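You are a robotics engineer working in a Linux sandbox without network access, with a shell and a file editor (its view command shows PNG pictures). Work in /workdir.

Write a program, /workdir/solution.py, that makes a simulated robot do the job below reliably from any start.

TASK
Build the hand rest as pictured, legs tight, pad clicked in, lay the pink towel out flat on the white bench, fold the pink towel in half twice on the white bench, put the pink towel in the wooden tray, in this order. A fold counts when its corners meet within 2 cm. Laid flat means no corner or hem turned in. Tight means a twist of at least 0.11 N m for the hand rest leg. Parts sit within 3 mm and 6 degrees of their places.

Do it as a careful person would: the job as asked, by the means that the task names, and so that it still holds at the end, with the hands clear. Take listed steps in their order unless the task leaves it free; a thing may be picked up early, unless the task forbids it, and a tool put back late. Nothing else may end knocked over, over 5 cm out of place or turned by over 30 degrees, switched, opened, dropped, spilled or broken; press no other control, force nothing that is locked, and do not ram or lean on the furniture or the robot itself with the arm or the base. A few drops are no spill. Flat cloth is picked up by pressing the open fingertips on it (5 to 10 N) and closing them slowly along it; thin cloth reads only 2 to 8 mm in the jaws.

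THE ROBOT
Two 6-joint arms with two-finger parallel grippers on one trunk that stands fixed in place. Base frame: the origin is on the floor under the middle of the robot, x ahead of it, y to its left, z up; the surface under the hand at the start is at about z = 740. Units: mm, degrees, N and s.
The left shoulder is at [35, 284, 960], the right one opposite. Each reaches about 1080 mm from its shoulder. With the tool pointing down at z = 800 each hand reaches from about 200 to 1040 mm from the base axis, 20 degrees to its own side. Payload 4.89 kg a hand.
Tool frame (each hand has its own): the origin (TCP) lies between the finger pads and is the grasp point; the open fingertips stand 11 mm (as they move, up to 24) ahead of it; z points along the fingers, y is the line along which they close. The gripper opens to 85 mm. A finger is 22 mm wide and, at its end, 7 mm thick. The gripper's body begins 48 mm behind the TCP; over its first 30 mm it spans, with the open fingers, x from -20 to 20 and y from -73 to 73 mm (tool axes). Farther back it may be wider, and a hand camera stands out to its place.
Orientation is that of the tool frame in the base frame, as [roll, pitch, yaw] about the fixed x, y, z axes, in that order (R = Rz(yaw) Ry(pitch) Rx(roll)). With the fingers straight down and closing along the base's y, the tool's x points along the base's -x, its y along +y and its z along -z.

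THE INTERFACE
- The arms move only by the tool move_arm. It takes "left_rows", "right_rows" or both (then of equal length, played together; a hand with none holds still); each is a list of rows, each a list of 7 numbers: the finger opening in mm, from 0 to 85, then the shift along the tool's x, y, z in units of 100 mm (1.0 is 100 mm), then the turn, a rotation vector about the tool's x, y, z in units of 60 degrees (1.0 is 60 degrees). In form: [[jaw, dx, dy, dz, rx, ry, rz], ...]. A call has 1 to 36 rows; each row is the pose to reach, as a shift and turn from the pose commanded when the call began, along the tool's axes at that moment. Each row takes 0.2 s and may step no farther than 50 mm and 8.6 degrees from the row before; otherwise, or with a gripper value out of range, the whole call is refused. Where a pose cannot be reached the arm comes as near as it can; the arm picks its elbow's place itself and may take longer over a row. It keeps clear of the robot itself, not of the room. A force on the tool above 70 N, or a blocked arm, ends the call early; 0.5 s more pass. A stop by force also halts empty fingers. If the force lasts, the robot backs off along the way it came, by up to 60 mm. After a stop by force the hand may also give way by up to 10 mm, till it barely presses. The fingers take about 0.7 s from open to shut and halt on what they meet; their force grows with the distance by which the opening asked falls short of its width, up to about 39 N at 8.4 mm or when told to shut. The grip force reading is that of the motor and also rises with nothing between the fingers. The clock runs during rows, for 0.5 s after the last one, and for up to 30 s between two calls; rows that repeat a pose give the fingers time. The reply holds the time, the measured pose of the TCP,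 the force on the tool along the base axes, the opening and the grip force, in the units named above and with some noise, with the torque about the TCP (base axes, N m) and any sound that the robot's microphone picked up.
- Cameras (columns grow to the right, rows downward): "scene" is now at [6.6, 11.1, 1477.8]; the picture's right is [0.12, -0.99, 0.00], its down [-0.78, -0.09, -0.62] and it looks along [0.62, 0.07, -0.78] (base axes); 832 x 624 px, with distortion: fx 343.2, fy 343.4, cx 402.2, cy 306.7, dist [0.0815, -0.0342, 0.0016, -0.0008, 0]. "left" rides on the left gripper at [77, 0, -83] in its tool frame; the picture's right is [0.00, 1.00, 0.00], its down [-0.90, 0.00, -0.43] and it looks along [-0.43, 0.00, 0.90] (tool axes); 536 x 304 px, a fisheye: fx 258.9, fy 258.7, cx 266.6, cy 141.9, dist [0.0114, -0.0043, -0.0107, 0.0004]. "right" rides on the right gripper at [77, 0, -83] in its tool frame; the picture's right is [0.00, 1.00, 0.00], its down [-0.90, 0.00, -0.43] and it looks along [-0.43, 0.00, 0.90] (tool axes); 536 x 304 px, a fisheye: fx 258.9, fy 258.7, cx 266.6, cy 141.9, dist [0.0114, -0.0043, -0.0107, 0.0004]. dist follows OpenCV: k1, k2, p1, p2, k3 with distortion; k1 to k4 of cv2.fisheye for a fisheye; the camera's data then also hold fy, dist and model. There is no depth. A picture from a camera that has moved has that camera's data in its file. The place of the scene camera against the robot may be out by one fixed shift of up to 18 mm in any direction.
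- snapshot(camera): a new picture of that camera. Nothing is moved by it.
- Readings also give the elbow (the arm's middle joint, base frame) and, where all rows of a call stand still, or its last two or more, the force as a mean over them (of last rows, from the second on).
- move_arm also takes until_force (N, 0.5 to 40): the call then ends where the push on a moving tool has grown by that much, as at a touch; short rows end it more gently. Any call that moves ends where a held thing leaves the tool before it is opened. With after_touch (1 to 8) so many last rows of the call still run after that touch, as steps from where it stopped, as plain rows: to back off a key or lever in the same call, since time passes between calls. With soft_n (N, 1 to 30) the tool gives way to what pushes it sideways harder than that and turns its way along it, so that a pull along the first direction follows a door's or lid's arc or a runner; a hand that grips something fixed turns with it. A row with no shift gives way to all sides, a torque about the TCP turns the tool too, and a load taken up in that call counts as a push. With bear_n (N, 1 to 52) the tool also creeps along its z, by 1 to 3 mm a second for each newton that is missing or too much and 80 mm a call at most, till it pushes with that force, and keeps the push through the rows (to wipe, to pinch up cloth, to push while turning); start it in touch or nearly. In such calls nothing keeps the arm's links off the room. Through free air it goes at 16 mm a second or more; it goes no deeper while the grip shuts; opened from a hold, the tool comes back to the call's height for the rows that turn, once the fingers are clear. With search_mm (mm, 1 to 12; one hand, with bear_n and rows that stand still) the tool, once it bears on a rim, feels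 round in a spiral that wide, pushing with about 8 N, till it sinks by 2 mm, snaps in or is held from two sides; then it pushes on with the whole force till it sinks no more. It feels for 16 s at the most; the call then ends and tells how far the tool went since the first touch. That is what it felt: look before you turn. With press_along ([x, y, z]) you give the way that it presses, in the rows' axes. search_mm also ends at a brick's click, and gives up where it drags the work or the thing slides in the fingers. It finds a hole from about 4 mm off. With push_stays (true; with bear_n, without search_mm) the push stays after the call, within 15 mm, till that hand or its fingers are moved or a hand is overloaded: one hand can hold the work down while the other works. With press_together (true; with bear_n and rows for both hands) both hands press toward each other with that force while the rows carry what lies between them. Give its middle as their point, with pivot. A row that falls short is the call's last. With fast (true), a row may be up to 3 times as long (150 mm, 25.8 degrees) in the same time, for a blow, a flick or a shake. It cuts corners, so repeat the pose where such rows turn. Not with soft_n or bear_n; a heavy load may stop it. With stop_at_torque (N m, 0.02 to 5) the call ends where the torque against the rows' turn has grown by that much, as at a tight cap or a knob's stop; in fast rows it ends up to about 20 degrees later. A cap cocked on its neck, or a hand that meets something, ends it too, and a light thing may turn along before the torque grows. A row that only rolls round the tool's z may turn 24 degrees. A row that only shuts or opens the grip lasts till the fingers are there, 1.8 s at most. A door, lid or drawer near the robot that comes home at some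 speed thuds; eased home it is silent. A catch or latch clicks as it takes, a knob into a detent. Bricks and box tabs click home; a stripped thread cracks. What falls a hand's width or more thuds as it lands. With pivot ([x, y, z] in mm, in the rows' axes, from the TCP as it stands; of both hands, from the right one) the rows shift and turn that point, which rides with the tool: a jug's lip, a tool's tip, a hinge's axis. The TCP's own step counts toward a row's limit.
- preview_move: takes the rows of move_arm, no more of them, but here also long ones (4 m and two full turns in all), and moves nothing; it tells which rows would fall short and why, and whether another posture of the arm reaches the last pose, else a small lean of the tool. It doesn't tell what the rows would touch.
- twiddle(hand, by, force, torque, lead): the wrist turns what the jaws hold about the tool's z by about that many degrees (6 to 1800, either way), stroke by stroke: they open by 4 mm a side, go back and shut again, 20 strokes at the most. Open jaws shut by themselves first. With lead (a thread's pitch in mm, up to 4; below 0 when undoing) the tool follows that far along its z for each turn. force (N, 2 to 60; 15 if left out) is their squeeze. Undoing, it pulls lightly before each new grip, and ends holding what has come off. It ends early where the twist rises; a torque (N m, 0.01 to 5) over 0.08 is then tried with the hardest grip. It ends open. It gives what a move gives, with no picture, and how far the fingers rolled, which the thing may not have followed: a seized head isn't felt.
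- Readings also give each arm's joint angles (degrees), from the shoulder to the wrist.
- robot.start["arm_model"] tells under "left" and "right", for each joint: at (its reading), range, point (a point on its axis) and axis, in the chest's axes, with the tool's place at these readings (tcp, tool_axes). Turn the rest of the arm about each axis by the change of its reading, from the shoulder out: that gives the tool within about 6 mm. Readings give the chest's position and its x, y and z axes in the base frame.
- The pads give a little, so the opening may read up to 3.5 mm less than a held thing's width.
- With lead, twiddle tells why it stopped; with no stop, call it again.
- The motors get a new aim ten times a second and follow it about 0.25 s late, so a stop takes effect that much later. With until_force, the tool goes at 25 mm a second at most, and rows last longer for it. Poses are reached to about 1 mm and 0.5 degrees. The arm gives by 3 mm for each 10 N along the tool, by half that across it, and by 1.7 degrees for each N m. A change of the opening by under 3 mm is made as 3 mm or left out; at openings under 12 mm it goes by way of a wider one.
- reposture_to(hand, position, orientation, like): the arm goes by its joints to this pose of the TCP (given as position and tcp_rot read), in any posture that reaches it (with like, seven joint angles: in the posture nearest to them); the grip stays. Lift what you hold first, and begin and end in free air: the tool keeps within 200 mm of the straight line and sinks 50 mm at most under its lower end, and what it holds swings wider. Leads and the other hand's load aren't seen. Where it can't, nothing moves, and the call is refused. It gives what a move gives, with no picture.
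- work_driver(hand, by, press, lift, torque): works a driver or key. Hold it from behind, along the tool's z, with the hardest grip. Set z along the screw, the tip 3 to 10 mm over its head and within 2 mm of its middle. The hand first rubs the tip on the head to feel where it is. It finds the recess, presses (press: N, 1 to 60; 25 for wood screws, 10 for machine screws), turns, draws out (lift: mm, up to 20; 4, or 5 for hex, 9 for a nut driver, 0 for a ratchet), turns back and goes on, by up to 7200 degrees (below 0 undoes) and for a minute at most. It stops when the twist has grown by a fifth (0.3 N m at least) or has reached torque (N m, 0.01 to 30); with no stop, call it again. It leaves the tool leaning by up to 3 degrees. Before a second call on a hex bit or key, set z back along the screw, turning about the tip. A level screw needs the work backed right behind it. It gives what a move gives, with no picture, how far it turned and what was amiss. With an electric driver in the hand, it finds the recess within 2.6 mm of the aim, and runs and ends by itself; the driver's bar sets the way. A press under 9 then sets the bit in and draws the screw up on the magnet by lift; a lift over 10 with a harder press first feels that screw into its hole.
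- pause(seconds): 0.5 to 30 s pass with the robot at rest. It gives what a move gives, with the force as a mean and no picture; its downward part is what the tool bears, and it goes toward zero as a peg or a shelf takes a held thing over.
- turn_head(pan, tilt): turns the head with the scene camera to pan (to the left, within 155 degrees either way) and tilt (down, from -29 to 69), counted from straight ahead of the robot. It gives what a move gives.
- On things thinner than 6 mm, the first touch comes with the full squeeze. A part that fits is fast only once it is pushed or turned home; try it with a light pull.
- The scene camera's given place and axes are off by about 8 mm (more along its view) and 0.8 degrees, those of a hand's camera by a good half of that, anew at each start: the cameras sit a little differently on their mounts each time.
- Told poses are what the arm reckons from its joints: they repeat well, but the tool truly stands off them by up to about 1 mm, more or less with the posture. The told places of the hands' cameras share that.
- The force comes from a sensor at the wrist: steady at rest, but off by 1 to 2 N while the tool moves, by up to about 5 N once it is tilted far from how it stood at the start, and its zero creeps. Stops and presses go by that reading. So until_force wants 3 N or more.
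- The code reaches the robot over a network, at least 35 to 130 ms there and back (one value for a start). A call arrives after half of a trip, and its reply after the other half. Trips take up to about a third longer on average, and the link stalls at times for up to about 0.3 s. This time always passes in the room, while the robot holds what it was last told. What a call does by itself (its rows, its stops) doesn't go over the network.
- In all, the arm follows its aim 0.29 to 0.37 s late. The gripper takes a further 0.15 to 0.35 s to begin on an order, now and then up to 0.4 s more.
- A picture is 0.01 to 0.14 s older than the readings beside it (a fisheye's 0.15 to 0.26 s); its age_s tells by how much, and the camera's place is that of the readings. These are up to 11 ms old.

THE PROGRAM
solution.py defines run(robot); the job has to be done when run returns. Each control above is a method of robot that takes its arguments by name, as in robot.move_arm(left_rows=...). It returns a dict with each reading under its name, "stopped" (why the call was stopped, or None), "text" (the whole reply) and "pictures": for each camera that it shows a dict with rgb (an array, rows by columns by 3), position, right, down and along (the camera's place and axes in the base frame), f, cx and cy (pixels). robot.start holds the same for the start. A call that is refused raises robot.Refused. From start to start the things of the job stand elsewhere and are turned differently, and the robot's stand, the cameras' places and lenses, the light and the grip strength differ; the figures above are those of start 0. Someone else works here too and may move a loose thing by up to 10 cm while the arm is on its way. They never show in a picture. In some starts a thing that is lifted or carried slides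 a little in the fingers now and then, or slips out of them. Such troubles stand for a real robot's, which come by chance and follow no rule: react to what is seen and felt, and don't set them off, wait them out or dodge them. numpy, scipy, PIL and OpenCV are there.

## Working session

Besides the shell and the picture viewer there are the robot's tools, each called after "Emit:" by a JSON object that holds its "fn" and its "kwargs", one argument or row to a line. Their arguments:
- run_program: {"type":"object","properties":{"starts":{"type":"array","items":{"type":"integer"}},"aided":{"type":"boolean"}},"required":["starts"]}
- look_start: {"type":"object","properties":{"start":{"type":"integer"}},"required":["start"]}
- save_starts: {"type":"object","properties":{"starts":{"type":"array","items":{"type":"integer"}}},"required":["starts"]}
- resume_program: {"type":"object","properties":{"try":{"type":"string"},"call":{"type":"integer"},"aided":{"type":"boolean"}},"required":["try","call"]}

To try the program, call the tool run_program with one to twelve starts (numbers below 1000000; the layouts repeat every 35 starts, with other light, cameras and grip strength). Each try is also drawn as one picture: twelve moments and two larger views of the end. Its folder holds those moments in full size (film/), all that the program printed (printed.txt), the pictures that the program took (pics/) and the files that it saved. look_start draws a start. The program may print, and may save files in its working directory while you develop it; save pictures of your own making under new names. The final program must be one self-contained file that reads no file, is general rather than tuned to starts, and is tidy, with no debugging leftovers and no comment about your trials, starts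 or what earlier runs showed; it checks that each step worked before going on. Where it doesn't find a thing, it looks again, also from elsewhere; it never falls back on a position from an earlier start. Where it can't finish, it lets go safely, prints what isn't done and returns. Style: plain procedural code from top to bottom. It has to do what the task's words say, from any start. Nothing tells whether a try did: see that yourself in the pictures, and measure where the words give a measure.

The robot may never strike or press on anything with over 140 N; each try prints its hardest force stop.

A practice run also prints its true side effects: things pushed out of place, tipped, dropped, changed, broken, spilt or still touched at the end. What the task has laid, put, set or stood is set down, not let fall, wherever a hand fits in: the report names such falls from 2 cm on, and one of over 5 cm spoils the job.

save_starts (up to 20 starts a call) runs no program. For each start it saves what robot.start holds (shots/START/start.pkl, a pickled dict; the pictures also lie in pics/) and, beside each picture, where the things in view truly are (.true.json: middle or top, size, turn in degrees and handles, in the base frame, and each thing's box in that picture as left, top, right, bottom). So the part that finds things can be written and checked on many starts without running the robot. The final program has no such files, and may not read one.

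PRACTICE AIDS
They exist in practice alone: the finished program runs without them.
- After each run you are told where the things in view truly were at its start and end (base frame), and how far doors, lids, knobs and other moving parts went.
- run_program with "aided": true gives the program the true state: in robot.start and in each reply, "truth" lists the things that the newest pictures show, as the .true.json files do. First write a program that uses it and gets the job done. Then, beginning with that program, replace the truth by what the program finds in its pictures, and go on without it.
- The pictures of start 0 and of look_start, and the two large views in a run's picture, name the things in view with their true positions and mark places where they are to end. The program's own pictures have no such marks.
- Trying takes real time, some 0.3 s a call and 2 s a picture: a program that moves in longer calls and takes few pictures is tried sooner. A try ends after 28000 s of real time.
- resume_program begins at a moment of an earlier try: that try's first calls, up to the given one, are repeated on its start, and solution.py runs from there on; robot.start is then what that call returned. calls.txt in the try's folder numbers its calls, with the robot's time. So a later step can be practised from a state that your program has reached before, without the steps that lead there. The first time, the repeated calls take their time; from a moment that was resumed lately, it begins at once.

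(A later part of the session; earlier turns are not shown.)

View /workdir/w/a.png

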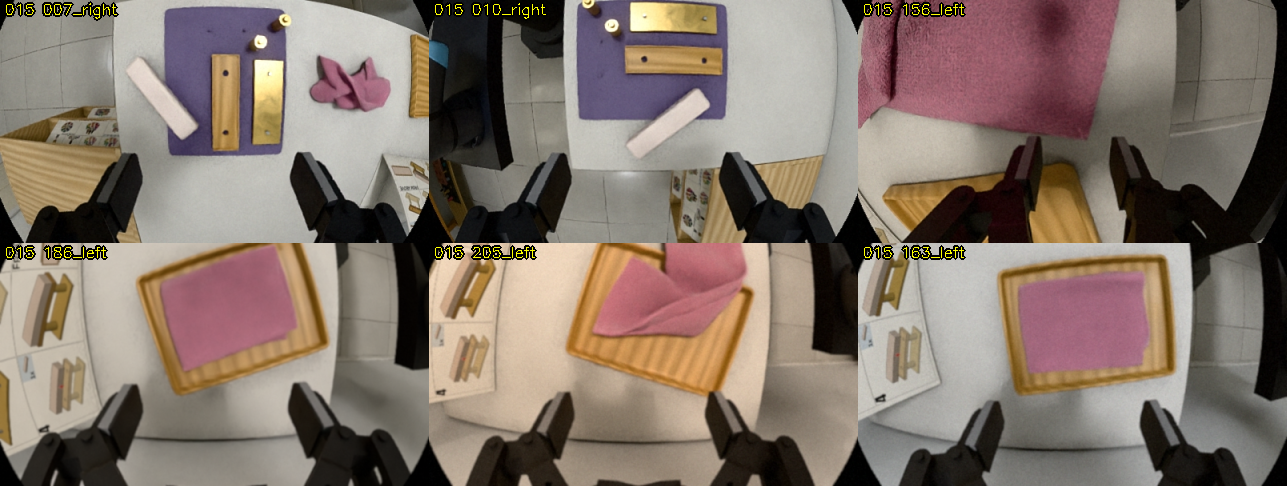

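```bash
cd /workdir; ls; ls src dev; wc -l src/*; cat src/a_motion.py
```

```text
dev
pics
runs
shots
solution.py
src
start0
w
dev:
L
build.sh
check.py
d1.py
d2.py
draw.py
e1.py
e2.py
e3.py
e4.py
e5.py
e6.py
hook.py
lib0.py
lib1.py
logp.py
mock.py
mont.py
off.py
pick.py
r1.py
r2.py
seq.py
tl.py
vis0.py
which.py

src:
a_motion.py
b_vision.py
c_rest.py
d_cloth.py
e_fold.py
  175 src/a_motion.py
  214 src/b_vision.py
  208 src/c_rest.py
  230 src/d_cloth.py
   67 src/e_fold.py
  894 total
import math

import cv2
import numpy as np
from scipy.optimize import least_squares
from scipy.spatial.transform import Rotation

HANDS = ('left', 'right')
BENCH_Z = 740.0
BOARD_Z = 746.0
BOARD = (340, 270)
BASE = (190, 66)
DECK = (210, 58)
PAD = (197, 50)
LEG = (24, 24)
TRAY = (270, 200)
TOWEL = (375, 279)
STUD_OFFSET = 65
LEG_TORQUE = 0.18
CAMERA_IN_TOOL = np.array([77.0, 0.0, -83.0])
MOUNT_SPREAD = np.array([2.5, 2.5, 4, 0.25, 0.25, 0.25, 0.1, 0.1, 0.2])
HAND_BALLS = np.array([[0, 22, 10, 12], [0, -22, 10, 12], [0, 45, -50, 27], [0, -45, -50, 27],
                       [77, 0, -83, 23], [0, 0, -100, 45], [0, 0, -200, 55]])
FINGERS_DOWN = np.diag([-1.0, 1.0, -1.0])

state = {}


def first_found(attempts, trouble):
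    """The result of the first attempt that gives one. Attempts are made only as they are needed."""
    for result in attempts:
        if result is not None:
            return result
    raise RuntimeError(trouble)


# ---------------------------------------------------------------- geometry

def unit(v):
    return np.asarray(v, float) / np.linalg.norm(v)


def way(degrees):
    return np.array([math.cos(math.radians(degrees)), math.sin(math.radians(degrees))])


def bearing(v):
    return math.degrees(math.atan2(v[1], v[0]))


def wrap(degrees, period=360):
    return (degrees + period / 2) % period - period / 2


def distance(a, b):
    return math.hypot(a[0] - b[0], a[1] - b[1])


def pose(xy, z, yaw=0.0, pitch=0.0, roll=0.0):
    """A pose of the TCP. At zero angles the fingers point down and the camera looks ahead.

    Pitch leans the fingers the way the camera looks, roll leans them to its left.
    """
    return np.array([xy[0], xy[1], z, yaw, pitch, roll], float)


def tool_axes(p):
    return Rotation.from_euler('ZYX', [p[3], -p[4], p[5]], degrees=True).as_matrix() @ FINGERS_DOWN


def shifted(p, by):
    return p + np.r_[by, np.zeros(6 - len(by))]


def tips_at(p, opening=0):
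    """The pose that brings the middle of the fingertips, not the TCP, to p."""
    lead = math.sqrt(57 ** 2 - (opening / 2 - 5.5) ** 2) - 32.6
    return shifted(p, -lead * tool_axes(p)[:, 2])


# ---------------------------------------------------------------- motion

def reading(hand, name):
    return np.array(state['reply'][f'{hand}_{name}'], float)


def measured(hand):
    axes = Rotation.from_euler('xyz', reading(hand, 'tcp_rot'), degrees=True).as_matrix()
    yaw, nod, roll = Rotation.from_matrix(axes @ FINGERS_DOWN).as_euler('ZYX', degrees=True)
    return np.r_[reading(hand, 'position'), yaw, -nod, roll]


def aim(hand):
    return state['aim'][hand].copy()


def take_reply(reply, goals):
    """Keeps track of the commanded poses, which rows count from. A loaded arm lags behind its own."""
    state['reply'] = reply
    for hand, goal in goals.items():
        now, force = measured(hand), reading(hand, 'wrist_force')
        if np.linalg.norm(force) > 4:
            along = tool_axes(now)[:, 2]
            now = shifted(now, -0.15 * (force + along * (force @ along)))
        miss = now - goal
        miss[3] = wrap(miss[3])
        arrived = np.linalg.norm(miss[:3]) < 1.5 and np.linalg.norm(miss[3:]) < 1
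        state['aim'][hand] = goal + miss * (0.25 if arrived else 1)
    return reply


def row(start, goal, opening):
    back = tool_axes(start).T
    turn = Rotation.from_matrix(back @ tool_axes(goal)).as_rotvec(degrees=True)
    return np.r_[opening, back @ (goal - start)[:3] / 100, turn / 60].tolist()


def can_reach(hand, goal):
    rows = [row(aim(hand), p, 40) for p in np.linspace(aim(hand), goal, 5)[1:]]
    return 'row 4' not in state['robot'].preview_move(**{f'{hand}_rows': rows})['text']


def play(tracks, **options):
    """Runs {hand: [(pose, opening), ...]} row by row; it ends early if a call is stopped."""
    for first in range(0, len(next(iter(tracks.values()))), 36):
        rows, goals = {}, {}
        for hand, track in tracks.items():
            start, part = aim(hand), track[first:first + 36]
            if np.linalg.norm(part[0][0][:3] - start[:3]) > 49 or np.linalg.norm(part[0][0][3:] - start[3:]) > 8.5:
                return state['reply']
            rows[f'{hand}_rows'] = [row(start, p, opening) for p, opening in part]
            goals[hand], state['opening'][hand] = part[-1]
        if take_reply(state['robot'].move_arm(**rows, **options), goals)['stopped']:
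            break
    return state['reply']


def move(paths, opening=None, step=40, hold=0, **options):
    """Takes the hands together through {hand: [pose, ...]}; tells whether they got to the end."""
    tracks = {hand: [] for hand in paths}
    last = {hand: aim(hand) for hand in paths}
    for goals in zip(*paths.values()):
        legs = {hand: goal - last[hand] for hand, goal in zip(paths, goals)}
        count = 1 + int(max(max(np.linalg.norm(leg[:3]) / step, np.linalg.norm(leg[3:]) / 7) for leg in legs.values()))
        for hand, leg in legs.items():
            jaw = state['opening'][hand] if opening is None else opening
            tracks[hand] += [(last[hand] + leg * (i + 1) / count, jaw) for i in range(count)]
            last[hand] = last[hand] + leg
    reply = play({hand: track + track[-1:] * hold for hand, track in tracks.items()}, **options)
    return not reply['stopped'] and all(np.linalg.norm((aim(hand) - last[hand])[:3]) < 6 for hand in paths)


def fingers(hands, openings, **options):
    return play({hand: [(aim(hand), opening) for opening in openings] for hand in hands}, **options)


def travel(goals, opening=None, clear=905, hold=0):
    """Goes to {hand: pose} by way of a height that clears everything on the work surface."""
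    paths = {}
    for hand, goal in goals.items():
        up, over = aim(hand), goal.copy()
        up[2], over[2] = max(up[2], clear), max(over[2], clear)
        paths[hand] = [up, over, goal]
    return move(paths, opening, hold=hold)


def park(*hands):
    return travel({hand: pose((340, 470 if hand == 'left' else -600), 1080) for hand in hands}, 85)


def begin(robot):
    state.update(robot=robot, reply=robot.pause(seconds=0.5))
    state['aim'] = {hand: measured(hand) for hand in HANDS}
    state['opening'] = {hand: 85 for hand in HANDS}
    state['mount'] = {camera: np.zeros(len(MOUNT_SPREAD)) for camera in (*HANDS, 'scene')}
```

```bash
cd /workdir; cat src/b_vision.py
```

```text
# ---------------------------------------------------------------- pictures

def develop(camera, raw):
    """A picture with its colours scaled so that the bench is white, and the open fingers blanked out."""
    rgb = raw['rgb'].astype(np.float32)
    pixels = rgb[::4, ::4].reshape(-1, 3)
    pale = pixels[np.argsort(pixels.min(1))[-len(pixels) // 4:]]
    rgb /= np.median(pale, axis=0)
    if camera in HANDS:
        v, u = np.mgrid[:rgb.shape[0], :rgb.shape[1]]
        aside, below = abs(u - raw['cx']), v - raw['cy']
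        rgb[(aside > 66) & (below > 22 + 0.5 * np.maximum(aside - 120, 0)) | (below > 130)] = np.nan
    return dict(raw, camera=camera, rgb=rgb, position=np.array(raw['position'], float),
                axes=np.array([raw['right'], raw['down'], raw['along']], float))


def photo(camera):
    return develop(camera, state['robot'].snapshot(camera=camera)['pictures'][camera])


def glance(pan):
    state['robot'].turn_head(pan=pan, tilt=55)
    return photo('scene')


def look(hand, at, height, yaw=0.0, slant=0.0):
    """A picture of a place on the bench from that height, clear of the fingers."""
    eye = pose(at[:2] - way(yaw) * height * math.tan(math.radians(slant)), BOARD_Z + height, yaw, slant - 14.5)
    travel({hand: shifted(eye, -tool_axes(eye) @ CAMERA_IN_TOOL)}, 85 if state['opening'][hand] else 0, hold=2)
    return photo(hand)


def project(picture, points, mount=None):
    mount = state['mount'][picture['camera']] if mount is None else mount
    twist, sag = Rotation.from_rotvec([mount[3:6], [*mount[6:8], 0]], degrees=True).as_matrix()
    q = ((points - picture['position']) @ (sag @ picture['axes'].T) - mount[:3]) @ twist
    k = picture['dist']
    off_axis = np.hypot(q[..., 0], q[..., 1]) + 1e-9
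    angle = np.arctan2(off_axis, q[..., 2])
    if picture['model'] == 'fisheye':
        scale = angle * np.polyval([k[3], k[2], k[1], k[0], 1], np.minimum(angle, 1.3) ** 2) / off_axis
        x, y = q[..., 0] * scale, q[..., 1] * scale
    else:
        r = np.tan(np.minimum(angle, 1.03))
        x, y = q[..., 0] * r / off_axis, q[..., 1] * r / off_axis
        scale = np.polyval([k[4], k[1], k[0], 1], r ** 2) + 2 * (k[2] * y + k[3] * x)
        x, y = x * scale + k[3] * r ** 2, y * scale + k[2] * r ** 2
    return np.stack([picture['f'] * x + picture['cx'], picture['fy'] * y + picture['cy']], -1)


def colours_at(picture, pixels):
    return cv2.remap(picture['rgb'], pixels.astype(np.float32), None, cv2.INTER_LINEAR, borderValue=(np.nan,) * 3)


def grid(middle, half, cell):
    x, y = (np.arange(m - h, m + h, cell) for m, h in zip(middle, half))
    return np.stack(np.meshgrid(x, y, indexing='ij'), -1)


def top_view(picture, places, z):
    """The colours that a picture shows at a grid of places at height z; NaN where it shows nothing."""
    return colours_at(picture, project(picture, np.dstack([places, np.full(places.shape[:2], z)])))


def seen_as(test, pictures, places, z):
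    return np.any([test(top_view(picture, places, z)) for picture in pictures], 0)


def tints(rgb):
    return np.log((rgb[..., 0] + 0.03) / (rgb[..., 1] + 0.03)), np.log((rgb[..., 2] + 0.03) / (rgb[..., 1] + 0.03))


def is_pink(rgb):
    red, blue = tints(rgb)
    return (red > 0.15) & (blue > 0.15 * red) & (blue < 0.8 * red) & (rgb[..., 0] > 0.15)


def is_purple(rgb):
    red, blue = tints(rgb)
    return (blue > 0.08) & (blue > 0.8 * red) & (red > -0.03) & (rgb[..., 2] > 0.15)


def is_yellow(rgb):
    red, blue = tints(rgb)
    return (red - blue > 0.25) & (blue < -0.1) & (rgb[..., 0] > 0.15)


def is_pad(rgb):
    red, blue = tints(cv2.GaussianBlur(rgb, (3, 3), 0))
    return (red > 0.028) & (red < 0.15) & (red - blue > 0.02) & (blue > -0.14) & (rgb[..., 1] > 0.4)


def darkness(rgb):
    return -rgb[..., 1]


def yellowness(rgb):
    return rgb[..., 0] - rgb[..., 2]


def blush(rgb):
    return 5 * (rgb[..., 0] - 0.7 * rgb[..., 1] - 0.3 * rgb[..., 2]) + 0.4 * np.minimum(rgb[..., 1], 0.6)


def largest_patch(mask):
    count, labels, stats, _ = cv2.connectedComponentsWithStats(mask.astype(np.uint8))
    return labels == 1 + np.argmax(stats[1:, cv2.CC_STAT_AREA]) if count > 1 else mask.astype(bool)


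# ---------------------------------------------------------------- rigid things

def block(size, low, high, rounding=0.0):
    """Points on the rims of an upright block with rounded corners."""
    rim = [np.sign(way(a)) * (np.array(size) / 2 - rounding) + rounding * way(a) for a in np.arange(7.5, 360, 15)]
    return np.unique([[*point, z] for point in rim for z in (low, high)], axis=0)


def placed(points, place):
    """Points of a thing in the base frame. A place is [x, y, yaw], or [x, y, yaw, pitch, roll, rise]."""
    x, y, *turn, rise = np.r_[place, np.zeros(6 - len(place))]
    return Rotation.from_euler('ZYX', turn, degrees=True).apply(points - [0, 0, 760]) + [x, y, 760 + rise]


def outline(picture, shape, place, shade, reach):
    """Looks for a convex shape's outline within reach (pixels) of where it is expected.

    Gives points of the shape, the pixels where its shade falls off, the outward directions there,
    and the share of the outline that was found.
    """
    corners = project(picture, placed(shape, place))
    hull = cv2.convexHull(corners.astype(np.float32), returnPoints=False).ravel()
    points = np.vstack([np.linspace(shape[i], shape[j], 1 + int(distance(corners[i], corners[j]) / 1.5), endpoint=False)
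                        for i, j in zip(hull, np.roll(hull, -1))])
    pixels = project(picture, placed(points, place))
    tangent = np.roll(pixels, -1, 0) - np.roll(pixels, 1, 0)
    normals = tangent[:, ::-1] * [1, -1] / (np.linalg.norm(tangent, axis=1)[:, None] + 1e-9)
    steps = np.arange(-reach - 3, reach + 3.1, 0.25)
    profiles = shade(colours_at(picture, pixels[:, None] + steps[:, None] * normals[:, None]))
    seen = np.isfinite(profiles).all(1)
    fall = -np.gradient(cv2.GaussianBlur(np.nan_to_num(profiles) * seen[:, None], (0, 0), 4, sigmaY=1.2), 0.25, axis=1)
    best = 12 + np.argmax(fall[:, 12:-12], axis=1)
    good = seen & (fall[np.arange(len(best)), best] > 0.02) & (abs(steps[best]) < reach - 0.3)
    return points[good], (pixels + steps[best][:, None] * normals)[good], normals[good], good.mean()


def misses(picture, found, place, mount=None):
    points, pixels, normals, _ = found
    return ((project(picture, placed(points, place), mount) - pixels) * normals).sum(1)


def fit(pictures, shape, place, shade, reaches=(8, 4, 2.5)):
    """Refines a thing's place by its outline; also gives the share of the outline that agrees."""
    guess = place = np.array(place, float)
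    for reach in reaches:
        found = [outline(picture, shape, place, shade, reach) for picture in pictures]

        def errors(v):
            return np.concatenate([misses(p, f, v[:-1]) - v[-1] for p, f in zip(pictures, found)]
                                  + [(v[:-1] - guess) / [30, 30, 30, 5, 5, 2][:len(guess)], v[-1:]])

        result = least_squares(errors, np.r_[place, 0], loss='cauchy', f_scale=reach / 5)
        place = result.x[:-1]
    close = abs(result.fun[:-len(result.x)] + result.x[-1]) < 1.8
    return place, close.sum() / max(len(close), 1) * np.mean([f[3] for f in found])


def match_block(mask, places, size):
    """The place where a rectangle best covers the mask with none of it round about, and its score."""
    cell = places[1, 0, 0] - places[0, 0, 0]
    half = (math.hypot(*size) // (2 * cell) + 7) * cell
    offsets = grid((0, 0), (half, half), cell)[1:, 1:]
    best = (-1, None)
    for yaw in range(-90, 90, 3):
        outside = outside_block(offsets, np.array([0, 0, yaw]), size)
        body, rim = outside < 0, (outside > 1) & (outside < 10)
        score = cv2.filter2D(mask.astype(np.float32), -1, body / body.sum() - 0.5 * rim / rim.sum(),
                             borderType=cv2.BORDER_CONSTANT)
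        if score.max() > best[0]:
            best = (score.max(), np.r_[places.reshape(-1, 2)[score.argmax()], yaw])
    return best[::-1]


def outside_block(points, place, size):
    """How far points lie outside a rectangle (below 0: inside)."""
    offsets = np.asarray(points)[..., :2] - place[:2]
    return np.maximum(abs(offsets @ way(place[2])) - size[0] / 2, abs(offsets @ way(place[2] + 90)) - size[1] / 2)


def spot_board(pictures):
    places = grid((560, -150), (450, 600), 5)
    mask = seen_as(is_purple, pictures, places, BOARD_Z) + 0.25 * seen_as(is_yellow, pictures, places, BOARD_Z)
    place, score = match_block(mask, places, BOARD)
    return place if score > 0.33 else None


def calibrate(pictures, board):
    """Works out how a camera really sits on its mount, and the board's place, from the board's outline."""
    shape = block(BOARD, BENCH_Z + 1, BOARD_Z - 1, 12)
    apparent = [fit([picture], shape, board, darkness, (16, 8, 4))[0] for picture in pictures]
    values = np.r_[board, np.zeros(len(MOUNT_SPREAD))]
    for reach in (7, 4, 2.5):
        found = [outline(picture, shape, place, darkness, reach) for picture, place in zip(pictures, apparent)]

        def errors(v):
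            edges = np.concatenate([misses(p, f, v[:3], v[3:]) - v[-1] for p, f in zip(pictures, found)])
            return np.r_[np.arctan(edges * 4 / reach), v[3:] / MOUNT_SPREAD]

        result = least_squares(errors, values)
        values = result.x
        state['mount'][pictures[0]['camera']] = values[3:]
        apparent = [values[:3]] * len(pictures)
    return values[:3], np.mean(abs(result.fun) < 0.8) * np.mean([f[3] for f in found])
```

```bash
cd /workdir; cat src/c_rest.py
```

```text
def survey():
    """Finds the work board and sets each hand's camera true on it."""
    park(*HANDS)
    rough = first_found((spot_board([glance(pan)]) for pan in (-15, -45, 20)), 'the work board is not in sight')
    sightings = (spot_board([look('right', rough, 460, yaw) for yaw in (0, side)]) for side in (-90, 90))
    state['board'] = first_found(sightings, 'the work board is not in sight')
    views = {'right': [((0, 0), 450, -90), ((-130, 30), 240, 0), ((40, 90), 220, 90), ((0, 0), 450, 90)],
             'left': [((0, 0), 400, -90, 25), ((-130, 160), 280, 0), ((0, 110), 300, 90)]}
    for hand in ('right', 'left'):
        park(*(other for other in HANDS if other != hand))
        results = (calibrate([look(hand, state['board'][:2] + at, height + higher, *angles)
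                              for at, height, *angles in views[hand]], state['board']) for higher in (0, 25))
        state['board'] = first_found((board for board, quality in results if quality > 0.3),
                                     f'the {hand} camera cannot make out the work board')
    park('left')


# ---------------------------------------------------------------- the hand rest

def overviews():
    """Pairs of pictures of the work board and what lies round it. What glares in one shows in the other."""
    for yaw, offsets in ((0, ((-70, 90), (60, -110))), (-90, ((-60, 110), (40, -110))), (90, ((60, 70), (-70, -150)))):
        yield [look('right', state['board'][:2] + offset, 440, yaw) for offset in offsets]


def close_looks(place, height, along=0):
    """Two pictures of a long part from opposite sides, so that the camera's errors cancel."""
    return [look('right', place[:2] + side * along * way(place[2]), height, np.clip(place[2] + side * 90, -105, 140), 5)
            for side in (1, -1)]


def find_plate(name, size, low, high):
    """The place of the base or the deck."""
    places = grid(state['board'], (300, 250), 3)
    for pictures in overviews():
        mask = seen_as(is_yellow, pictures, places, high)
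        place, score = match_block(mask, places, DECK)
        if size == BASE:
            place, score = match_block(mask & (outside_block(places, place, DECK) > 6), places, BASE)
        if score > 0.6:
            place, quality = fit(close_looks(place, high - BOARD_Z + 220), block(size, low, high), place, yellowness)
            if quality > 0.6:
                return place
    raise RuntimeError(f'the {name} is not in sight')


def find_pad():
    """The pad's place with its tilt, since it may hang over the edge of the board."""
    places = grid(state['board'], (330, 330), 3)
    for pictures in overviews():
        place, score = match_block(seen_as(is_pad, pictures, places, 772), places, PAD)
        if score > 0.5:
            close = close_looks(place, 280, 70)
            place, quality = fit(close, block(PAD, 748, 776, 7), np.r_[place, 0, 0, 0], blush, (12, 6, 4, 2.5))
            if quality > 0.4:
                return place
    raise RuntimeError('the pad is not in sight')


def spot_legs(pictures):
    """Rough places of the legs: small patches that are brass from the foot to the top."""
    places, score, legs = grid(state['board'], (300, 250), 2), 0, []
    for picture in pictures:
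        _, labels, stats, _ = cv2.connectedComponentsWithStats(is_yellow(picture['rgb']).astype(np.uint8))
        brass = dict(picture, rgb=(stats[:, cv2.CC_STAT_AREA] < 1500)[labels].astype(np.float32))
        levels = [cv2.blur(np.nan_to_num(top_view(brass, places, z)), (11, 11)) for z in (750, 778, 805)]
        score = np.maximum(score, np.mean(levels, 0))
    while score.max() > 0.7:
        legs.append(places.reshape(-1, 2)[score.argmax()])
        score[np.linalg.norm(places - legs[-1], axis=2) < 28] = 0
    return legs


def find_leg(base):
    """A grip on the loose leg nearest to the base, turned so that the fingers miss the other leg."""
    for pictures in overviews():
        legs = [leg for leg in spot_legs(pictures) if outside_block(leg, base, BASE) > 0]
        for leg in sorted(legs, key=lambda leg: outside_block(leg, base, BASE)):
            for side in (90, 0):
                close = look('right', leg, 230, side, 20)
                place, quality = fit([close], block(LEG, 746, 806, 12), np.r_[leg, 0], yellowness)
                for yaw in (0, 40, -40, 90) if quality > 0.5 else ():
                    room = [outside_block(other, np.r_[leg, yaw], (22, 100)) for other in legs if other is not leg]
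                    if min(room, default=99) > 18 and can_reach('right', pose(leg - 45 * way(yaw), 795, yaw)):
                        return pose(place, 800, yaw)
    raise RuntimeError('no loose leg is in sight')


def holds(width):
    return abs(reading('right', 'width') - width) < 4


def let_go(width):
    fingers(['right'], [width + 6, width + 20, width + 20])
    move({'right': [shifted(aim('right'), [0, 0, 60])]}, step=20)


def part_unmoved(grip, size):
    """Whether a last look shows the part all over the place where it was found."""
    picture, places = photo('right'), grid(grip, (110, 110), 2)
    inside = outside_block(places, grip[[0, 1, 3]], size) < -5
    rgb = np.vstack([top_view(picture, places, z) for z in (BOARD_Z + 4, grip[2] - 6)])
    seen = np.vstack([inside, inside]) & (rgb[..., 1] > 0.15)
    missing = seen & ~is_yellow(rgb) & ~is_pad(rgb) & (rgb[..., 1] < 1.03)
    return missing.sum() <= 0.07 * seen.sum()


def grasp(grip, size):
    """Takes hold of a part from above; tells whether it is in the fingers."""
    travel({'right': shifted(grip, [*-45 * way(grip[3]), 55])}, 85, hold=2)
    if not part_unmoved(grip, size):
        return False
    move({'right': [shifted(grip, [0, 0, 45])]}, size[1] + 20, step=15)
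    if move({'right': [grip]}, step=5, until_force=6):
        fingers(['right'], [size[1] + 12, size[1] + 4, 0])
        if holds(size[1]):
            return True
    let_go(size[1])
    return False


def touch_down(goal, width, hover):
    """Carries the part over the goal and lowers it till it touches; gives its height over the goal."""
    travel({'right': shifted(goal, [0, 0, hover])}, clear=goal[2] + hover)
    if holds(width):
        move({'right': [shifted(goal, [0, 0, -12])]}, step=3, until_force=4)
    return measured('right')[2] - goal[2] if holds(width) else -math.inf


def feel_for_seat(goal, beside, width):
    """Lowers the part to its seat. A touch beside the seat first tells how far it has slid in the fingers."""
    slide = touch_down(beside, width, 42)
    if slide < -9:
        return False
    goal = shifted(goal, [0, 0, slide])
    if touch_down(goal, width, 14) > 2:
        fingers(['right'], [0] * 3, bear_n=9, search_mm=5)
        move({'right': [np.r_[measured('right')[:3], goal[3:]]]})
    return holds(width) and abs(measured('right')[2] - goal[2]) < 2.5


def seat(grip, goal, beside, size):
    """Takes a part to its seat and keeps hold of it there. A part that won't sit is put back."""
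    width = size[1]
    if not grasp(grip, size):
        return False
    if feel_for_seat(goal, beside, width):
        return True
    if holds(width):
        move({'right': [shifted(aim('right'), [0, 0, 45])]}, step=5)
        touch_down(grip, width, 45)
    let_go(width)
    return False


def screw_on_leg(end):
    """Screws a loose leg tight on the stud at that end of the base; gives the stud's place."""
    base = find_plate('base', BASE, 747, 756.5)
    grip = find_leg(base)
    stud, inward = (base[:2] + end * offset * way(base[2]) for offset in (STUD_OFFSET, STUD_OFFSET - 22))
    if not seat(grip, pose(stud, 815, grip[3]), pose(inward, 811, grip[3]), LEG):
        return None
    for _ in range(3):
        reply = state['robot'].twiddle(hand='right', by=1800, lead=1.25, torque=LEG_TORQUE)
        if take_reply(reply, {'right': aim('right')})['stopped']:
            break
    joints = reading('right', 'joint angles')
    wrist = joints[0] - joints[6]
    state['aim']['right'][3] = wrist + wrap(measured('right')[3] - wrist)
    let_go(LEG[1])
    if 'rose to the torque' not in (reply['stopped'] or ''):
        raise RuntimeError('a leg does not come tight')
    return stud


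def lay_deck():
    """Sets the deck on the pegs of the legs; gives its place there."""
    base = find_plate('base', BASE, 747, 756.5)
    deck = find_plate('deck', DECK, 746, 762)
    on_pegs = pose(base[:2] + 15 * way(base[2]), 848, base[2])
    if not seat(pose(deck, 768.5, deck[2]), pose(base, 839, base[2]), on_pegs, DECK):
        return None
    let_go(DECK[1])
    return base


def click_pad():
    """Presses the pad into the deck's rim till it clicks; gives its place there."""
    deck = find_plate('deck', DECK, 817, 833)
    pad = find_pad()
    on_rim = pose(deck, 866, deck[2] + 12)
    if not seat(pose(pad, 779 + pad[5], pad[2], -pad[3]), pose(deck, 862, deck[2]), on_rim, PAD):
        return None
    clicked = any('snap' in fingers(['right'], [0] * 8, bear_n=push)['text'] for push in (28, 36))
    let_go(PAD[1])
    if not clicked:
        raise RuntimeError('the pad does not click in')
    return deck


def build_hand_rest():
    for end in (1, -1):
        first_found((screw_on_leg(end) for _ in range(4)), 'a leg does not go on its stud')
    first_found((lay_deck() for _ in range(4)), 'the deck does not go on the legs')
    state['rest'] = first_found((click_pad() for _ in range(4)), 'the pad does not go into the deck')
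    park('right')
```

```bash
cd /workdir; cat src/d_cloth.py
```

```text
# ---------------------------------------------------------------- seeing the towel

def lane(along=0.0, across=0.0):
    """A place on the free stretch of bench left of the work board, counted from the middle of its near end."""
    return np.array([max(state['board'][0] - 180, 280) + along, state['board'][1] + 300 + across])


def trace_towel(pictures, z):
    """The rim of the towel's footprint as points 2 mm apart, anticlockwise. What stands higher is carved away."""
    places = grid(np.mean([picture['position'][:2] for picture in pictures], 0), (450, 400), 1.25)
    views = [top_view(picture, places, z) for picture in pictures]
    pink, unseen = np.array([is_pink(view) for view in views]), np.isnan(views)[..., 0]
    mask = (pink.any(0) & (pink | unseen).all(0)).astype(np.uint8)
    mask = cv2.morphologyEx(mask, cv2.MORPH_CLOSE, np.ones((3, 3)))
    rim = max(cv2.findContours(mask, cv2.RETR_EXTERNAL, cv2.CHAIN_APPROX_NONE)[0], key=cv2.contourArea, default=None)
    if rim is None or cv2.contourArea(rim) < 3000:
        return None
    rim = places[rim[:, 0, 1], rim[:, 0, 0]]
    rim = np.mean([np.roll(rim, shift, 0) for shift in (-1, 0, 1)], 0)
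    along = np.r_[0, np.cumsum(np.linalg.norm(np.diff(rim, axis=0), axis=1))]
    return np.stack([np.interp(np.arange(0, along[-1], 2), along, column) for column in rim.T], 1)


def find_towel(near, spread=110, height=420, z=743):
    """Looks at the towel from three sides, and from farther apart if it isn't there."""
    sides = np.array([(-0.7, 1), (0.7, 0), (-0.7, -1)])
    sightings = (trace_towel([look('left', near + side * wide, high, 90) for side in sides], z)
                 for wide, high in ((spread, height), (200, 470)))
    return first_found(sightings, 'the towel is not in sight')


def straight_run(rim):
    """How many points of the rim, from its first one on, lie nearly in a line."""
    for count in range(10, len(rim)):
        run = rim[4:count] - rim[4]
        if abs(run @ way(bearing(run[-1]) + 90)).max() > 2 + 0.05 * count:
            return count
    return len(rim)


def corners_of(rim):
    """The points of the rim that stick out, each with a mark for how much it looks like a corner of the towel."""
    back, ahead = rim - np.roll(rim, 14, 0), np.roll(rim, -14, 0) - rim
    turn = np.array([wrap(bearing(a) - bearing(b)) for a, b in zip(ahead, back)])
    corners = []
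    for index in np.flatnonzero((turn > 40) & (turn == np.max([np.roll(turn, k) for k in range(-12, 13)], 0))):
        sides = [np.roll(rim, -index, 0), np.roll(rim, -index - 1, 0)[::-1]]
        runs = [straight_run(side) for side in sides]
        starts = [side[4:12].mean(0) for side in sides]
        ways = [unit(side[16:24].mean(0) - start) for side, start in zip(sides, starts)]
        angle = np.clip(wrap(bearing(ways[1]) - bearing(ways[0]) - 90) + 90, 5, 175)
        apex = starts[0] + ways[0] * np.linalg.lstsq(np.c_[ways[0], -ways[1]], starts[1] - starts[0], rcond=None)[0][0]
        blunt = distance(apex, rim[index])
        square = math.exp(-((angle - 88) / 25) ** 2 - (blunt / 15) ** 2) * min(min(runs) / 50, 1) ** 2
        sharp = np.clip((turn[index] - 50) / 55, 0, 1)
        corners.append({'point': apex if blunt < 6 else rim[index], 'mark': max(square, 0.6 * sharp),
                        'inward': unit(unit(ahead[index]) - unit(back[index])),
                        'sides': [side[:run] for side, run in zip(sides, runs)]})
    return corners


def rectangle(rim):
    """The tightest rectangle round the rim: its place, its size, and how far the rim falls short of it."""
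    middle, size, yaw = cv2.minAreaRect(rim.astype(np.float32))
    box = cv2.boxPoints((middle, size, yaw))
    border = np.vstack([np.linspace(a, b, 20) for a, b in zip(box, np.roll(box, 1, 0))])
    shortfall = np.linalg.norm(border[:, None] - rim, axis=2).min(1).max()
    return np.r_[middle, wrap(yaw + 90 * (size[0] < size[1]), 180)], np.sort(size)[::-1], shortfall


def lies_flat(rim):
    _, size, shortfall = rectangle(rim)
    marks = [corner['mark'] for corner in corners_of(rim)]
    return abs(size - TOWEL).max() < 10 and shortfall < 13 and len(marks) == 4 and min(marks) > 0.7


def grip_choices(rim):
    """Pairs of places to pinch, the best first: the ends of a short hem, else two corners."""
    corners, choices = corners_of(rim), []
    for number, corner in enumerate(corners):
        for side, turn in zip(corner['sides'], (90, -90)):
            if len(side) > 110:
                other = min(corners, key=lambda other: distance(other['point'], side[-1]))
                whole = distance(other['point'], side[-1]) < 25 and len(side) < 152
                end = other['point'] if whole else side[:135][-1]
                along = unit(end - corner['point'])
                inward = 14 * way(bearing(along) + turn)
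                margin = 16 if whole and other['mark'] > 0.7 else 30
                choices.append((1 + corner['mark'] + (other['mark'] if whole else -0.2),
                                [corner['point'] + 16 * along + inward, end - margin * along + inward]))
        for other in corners[:number]:
            choices.append((corner['mark'] + other['mark'] - (distance(corner['point'], other['point']) > 400),
                            [c['point'] + 20 * c['inward'] for c in (corner, other)]))
    return [grips for _, grips in sorted(choices, key=lambda choice: -choice[0])]


# ---------------------------------------------------------------- handling the towel

def hand_balls(p):
    return p[:3] + HAND_BALLS[:, :3] @ tool_axes(p).T


def has_room(poses):
    """Whether hands in these poses keep off the hand rest, the tray, what stands behind it, and each other."""
    radii, balls = HAND_BALLS[:, 3], [hand_balls(p) for p in poses.values()]
    obstacles = [(state['rest'], (DECK[0], BASE[1]), 859), (state['tray'], TRAY, 768),
                 (np.r_[state['board'][:2] + [330, 720], 0], (300, 500), 1005)]
    gaps = [np.maximum(outside_block(centres, place, size), centres[:, 2] - top) - radii
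            for centres in balls for place, size, top in obstacles]
    if len(balls) == 2:
        gaps.append(np.linalg.norm(balls[0][:, None] - balls[1], axis=2) - radii[:, None] - radii)
        wrists = balls[0][-1] - balls[1][-1]
        gaps.append(np.linalg.norm(wrists) - 120 - 80 * abs(unit(wrists)[0]))
    return min(np.min(gap) for gap in gaps) > 4


def pinch_poses(grips):
    """Ways to set one or two hands on these places, the best first: closing across the line between them."""
    if len(grips) == 1:
        return [{hand: tips_at(pose(grips[0], 748, yaw), 40)} for hand in HANDS for yaw in (0, 90, -90, 45, -45)]
    left, right = grips if -25 <= bearing(grips[0] - grips[1]) < 155 else grips[::-1]
    line = bearing(left - right)
    right_yaws = [(max(line - 180, -100), -1)] * (line > 55) + [(line, 1)]
    return [{'left': tips_at(pose(left, 748, line, -lean), 40), 'right': tips_at(pose(right, 748, yaw, sign * lean), 40)}
            for lean in (0, 7, 14) for yaw, sign in right_yaws]


def holding_cloth(hands):
    return [hand for hand in hands if reading(hand, 'width') > 1.2]


def towel_unmoved(hand, rim):
    """Whether a last look shows no bare bench where the towel was found."""
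    places = grid(aim(hand), (220, 220), 3)
    rgb = top_view(photo(hand), places, 743)
    inside = cv2.fillPoly(np.zeros(rgb.shape[:2], np.uint8), [np.int32((rim - places[0, 0])[:, ::-1] / 3)], 1)
    return not cv2.erode(inside & ~is_pink(rgb) & (rgb[..., 1] > 0.6), np.ones((4, 4))).any()


def pinch(poses, rim, opening=40):
    """Presses the open fingertips on the cloth, closes them slowly and lifts; gives the hands that have cloth."""
    hover = {hand: shifted(p, [0, 0, 30]) for hand, p in poses.items()}
    if not travel(hover, opening, hold=2) or not all(towel_unmoved(hand, rim) for hand in poses):
        return []
    move({hand: [p] for hand, p in poses.items()}, step=5, until_force=5)
    fingers(poses, [opening] * 3 + list(range(opening - 10, 14, -10)) + [0], bear_n=6)
    move({hand: [shifted(aim(hand), [0, 0, 40])] for hand in poses}, step=15)
    return holding_cloth(poses)


def release(hands):
    """Opens the fingers and draws them out of the cloth along their own length."""
    move({hand: [shifted(aim(hand), [0, 0, 4])] for hand in hands}, 35, hold=2)
    move({hand: [shifted(aim(hand), -50 * tool_axes(aim(hand))[:, 2])] for hand in hands}, step=15)


def turned_about(p, middle, degrees):
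    return np.r_[middle + distance(p, middle) * way(bearing(p[:2] - middle) + degrees), p[2], p[3] + degrees, p[4:]]


def hold_up(hands):
    """Lifts the towel clear, over the near end of the lane and square to it; gives how far it hangs down."""
    starts = {hand: aim(hand) for hand in hands}
    middle = np.mean([p[:2] for p in starts.values()], 0)
    turn = 90 - bearing(starts['left'] - starts['right']) if len(hands) == 2 else -starts[hands[0]][3]
    height = 1160 if len(hands) == 2 else 1250
    stages = [(0, 930), *((share, height) for share in (0.25, 0.5, 0.75, 1))]
    move({hand: [shifted(turned_about(p, middle, share * turn), [*(lane(20) - middle) * share, z - p[2]])
                 for share, z in stages] for hand, p in starts.items()}, step=35)
    if len(hands) == 1:
        return 420
    outward = (470 - distance(aim('left'), aim('right'))) / 2
    move({'left': [shifted(aim('left'), [0, outward])], 'right': [shifted(aim('right'), [0, -outward])]},
         step=3, until_force=3)
    return np.interp(distance(aim('left'), aim('right')), (260, 330, 430), (345, 250, 200))


def drag_out(hands, hang):
    """Lowers the hanging towel till its lower edge lies down, and draws the rest out along the lane."""
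    span = distance(aim('left'), aim('right')) - 8 if len(hands) == 2 else 0
    length = np.clip(hang, 250, 400)
    stages = [(-30, 814 + hang, span), (-15, 774 + hang, span), (80, 714 + hang, span),
              (length - 10, 785, min(span, 250)), (length - 5, 776, min(span, 250))]
    paths = {hand: [pose(lane(along, width / 2 if hand == 'left' else -width / 2), z, aim(hand)[3])
                    for along, z, width in stages] for hand in hands}
    if 'right' in hands and aim('right')[3] > 20:
        paths = {hand: [np.r_[p[:2], max(p[2], 812), p[3:]] for p in path] for hand, path in paths.items()}
    move(paths, step=28)
    release(hands)


def lay_flat():
    """Takes the towel by its best corners and lays it out anew till it lies flat; gives its rim."""
    for attempt in range(6):
        rim = find_towel(lane(170))
        if lies_flat(rim):
            return rim
        singles = [[corner['point'] + 20 * corner['inward']]
                   for corner in sorted(corners_of(rim), key=lambda corner: -corner['mark'])]
        choices = singles if attempt == 6 else grip_choices(rim) + singles
        poses = first_found((poses for grips in choices for poses in pinch_poses(grips)
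                             if has_room(poses) and all(can_reach(*item) for item in poses.items())),
                            'the towel offers no hold')
        hands = pinch(poses, rim)
        step_aside([hand for hand in HANDS if hand not in hands])
        if hands:
            drag_out(hands, hold_up(hands))
        step_aside(['right'])
    raise RuntimeError('the towel does not lie flat')


def step_aside(hands):
    if hands:
        travel({hand: pose(lane(120, 300 if hand == 'left' else -420), 1060) for hand in hands}, 85)


def find_tray():
    places = grid(lane(150, 400), (330, 330), 4)
    for across, yaw in ((350, 0), (350, 90), (450, 45)):
        place, score = match_block(seen_as(is_yellow, [look('left', lane(150, across), 450, yaw)], places, 760),
                                   places, TRAY)
        if score > 0.5:
            picture = look('left', place, 430, 90)
            place, _ = match_block(seen_as(is_yellow, [picture], places, 768), places, TRAY)
            place, quality = fit([picture], block(TRAY, BENCH_Z, 768), place, yellowness)
            if quality > 0.5:
                return place
    raise RuntimeError('the tray is not in sight')
```

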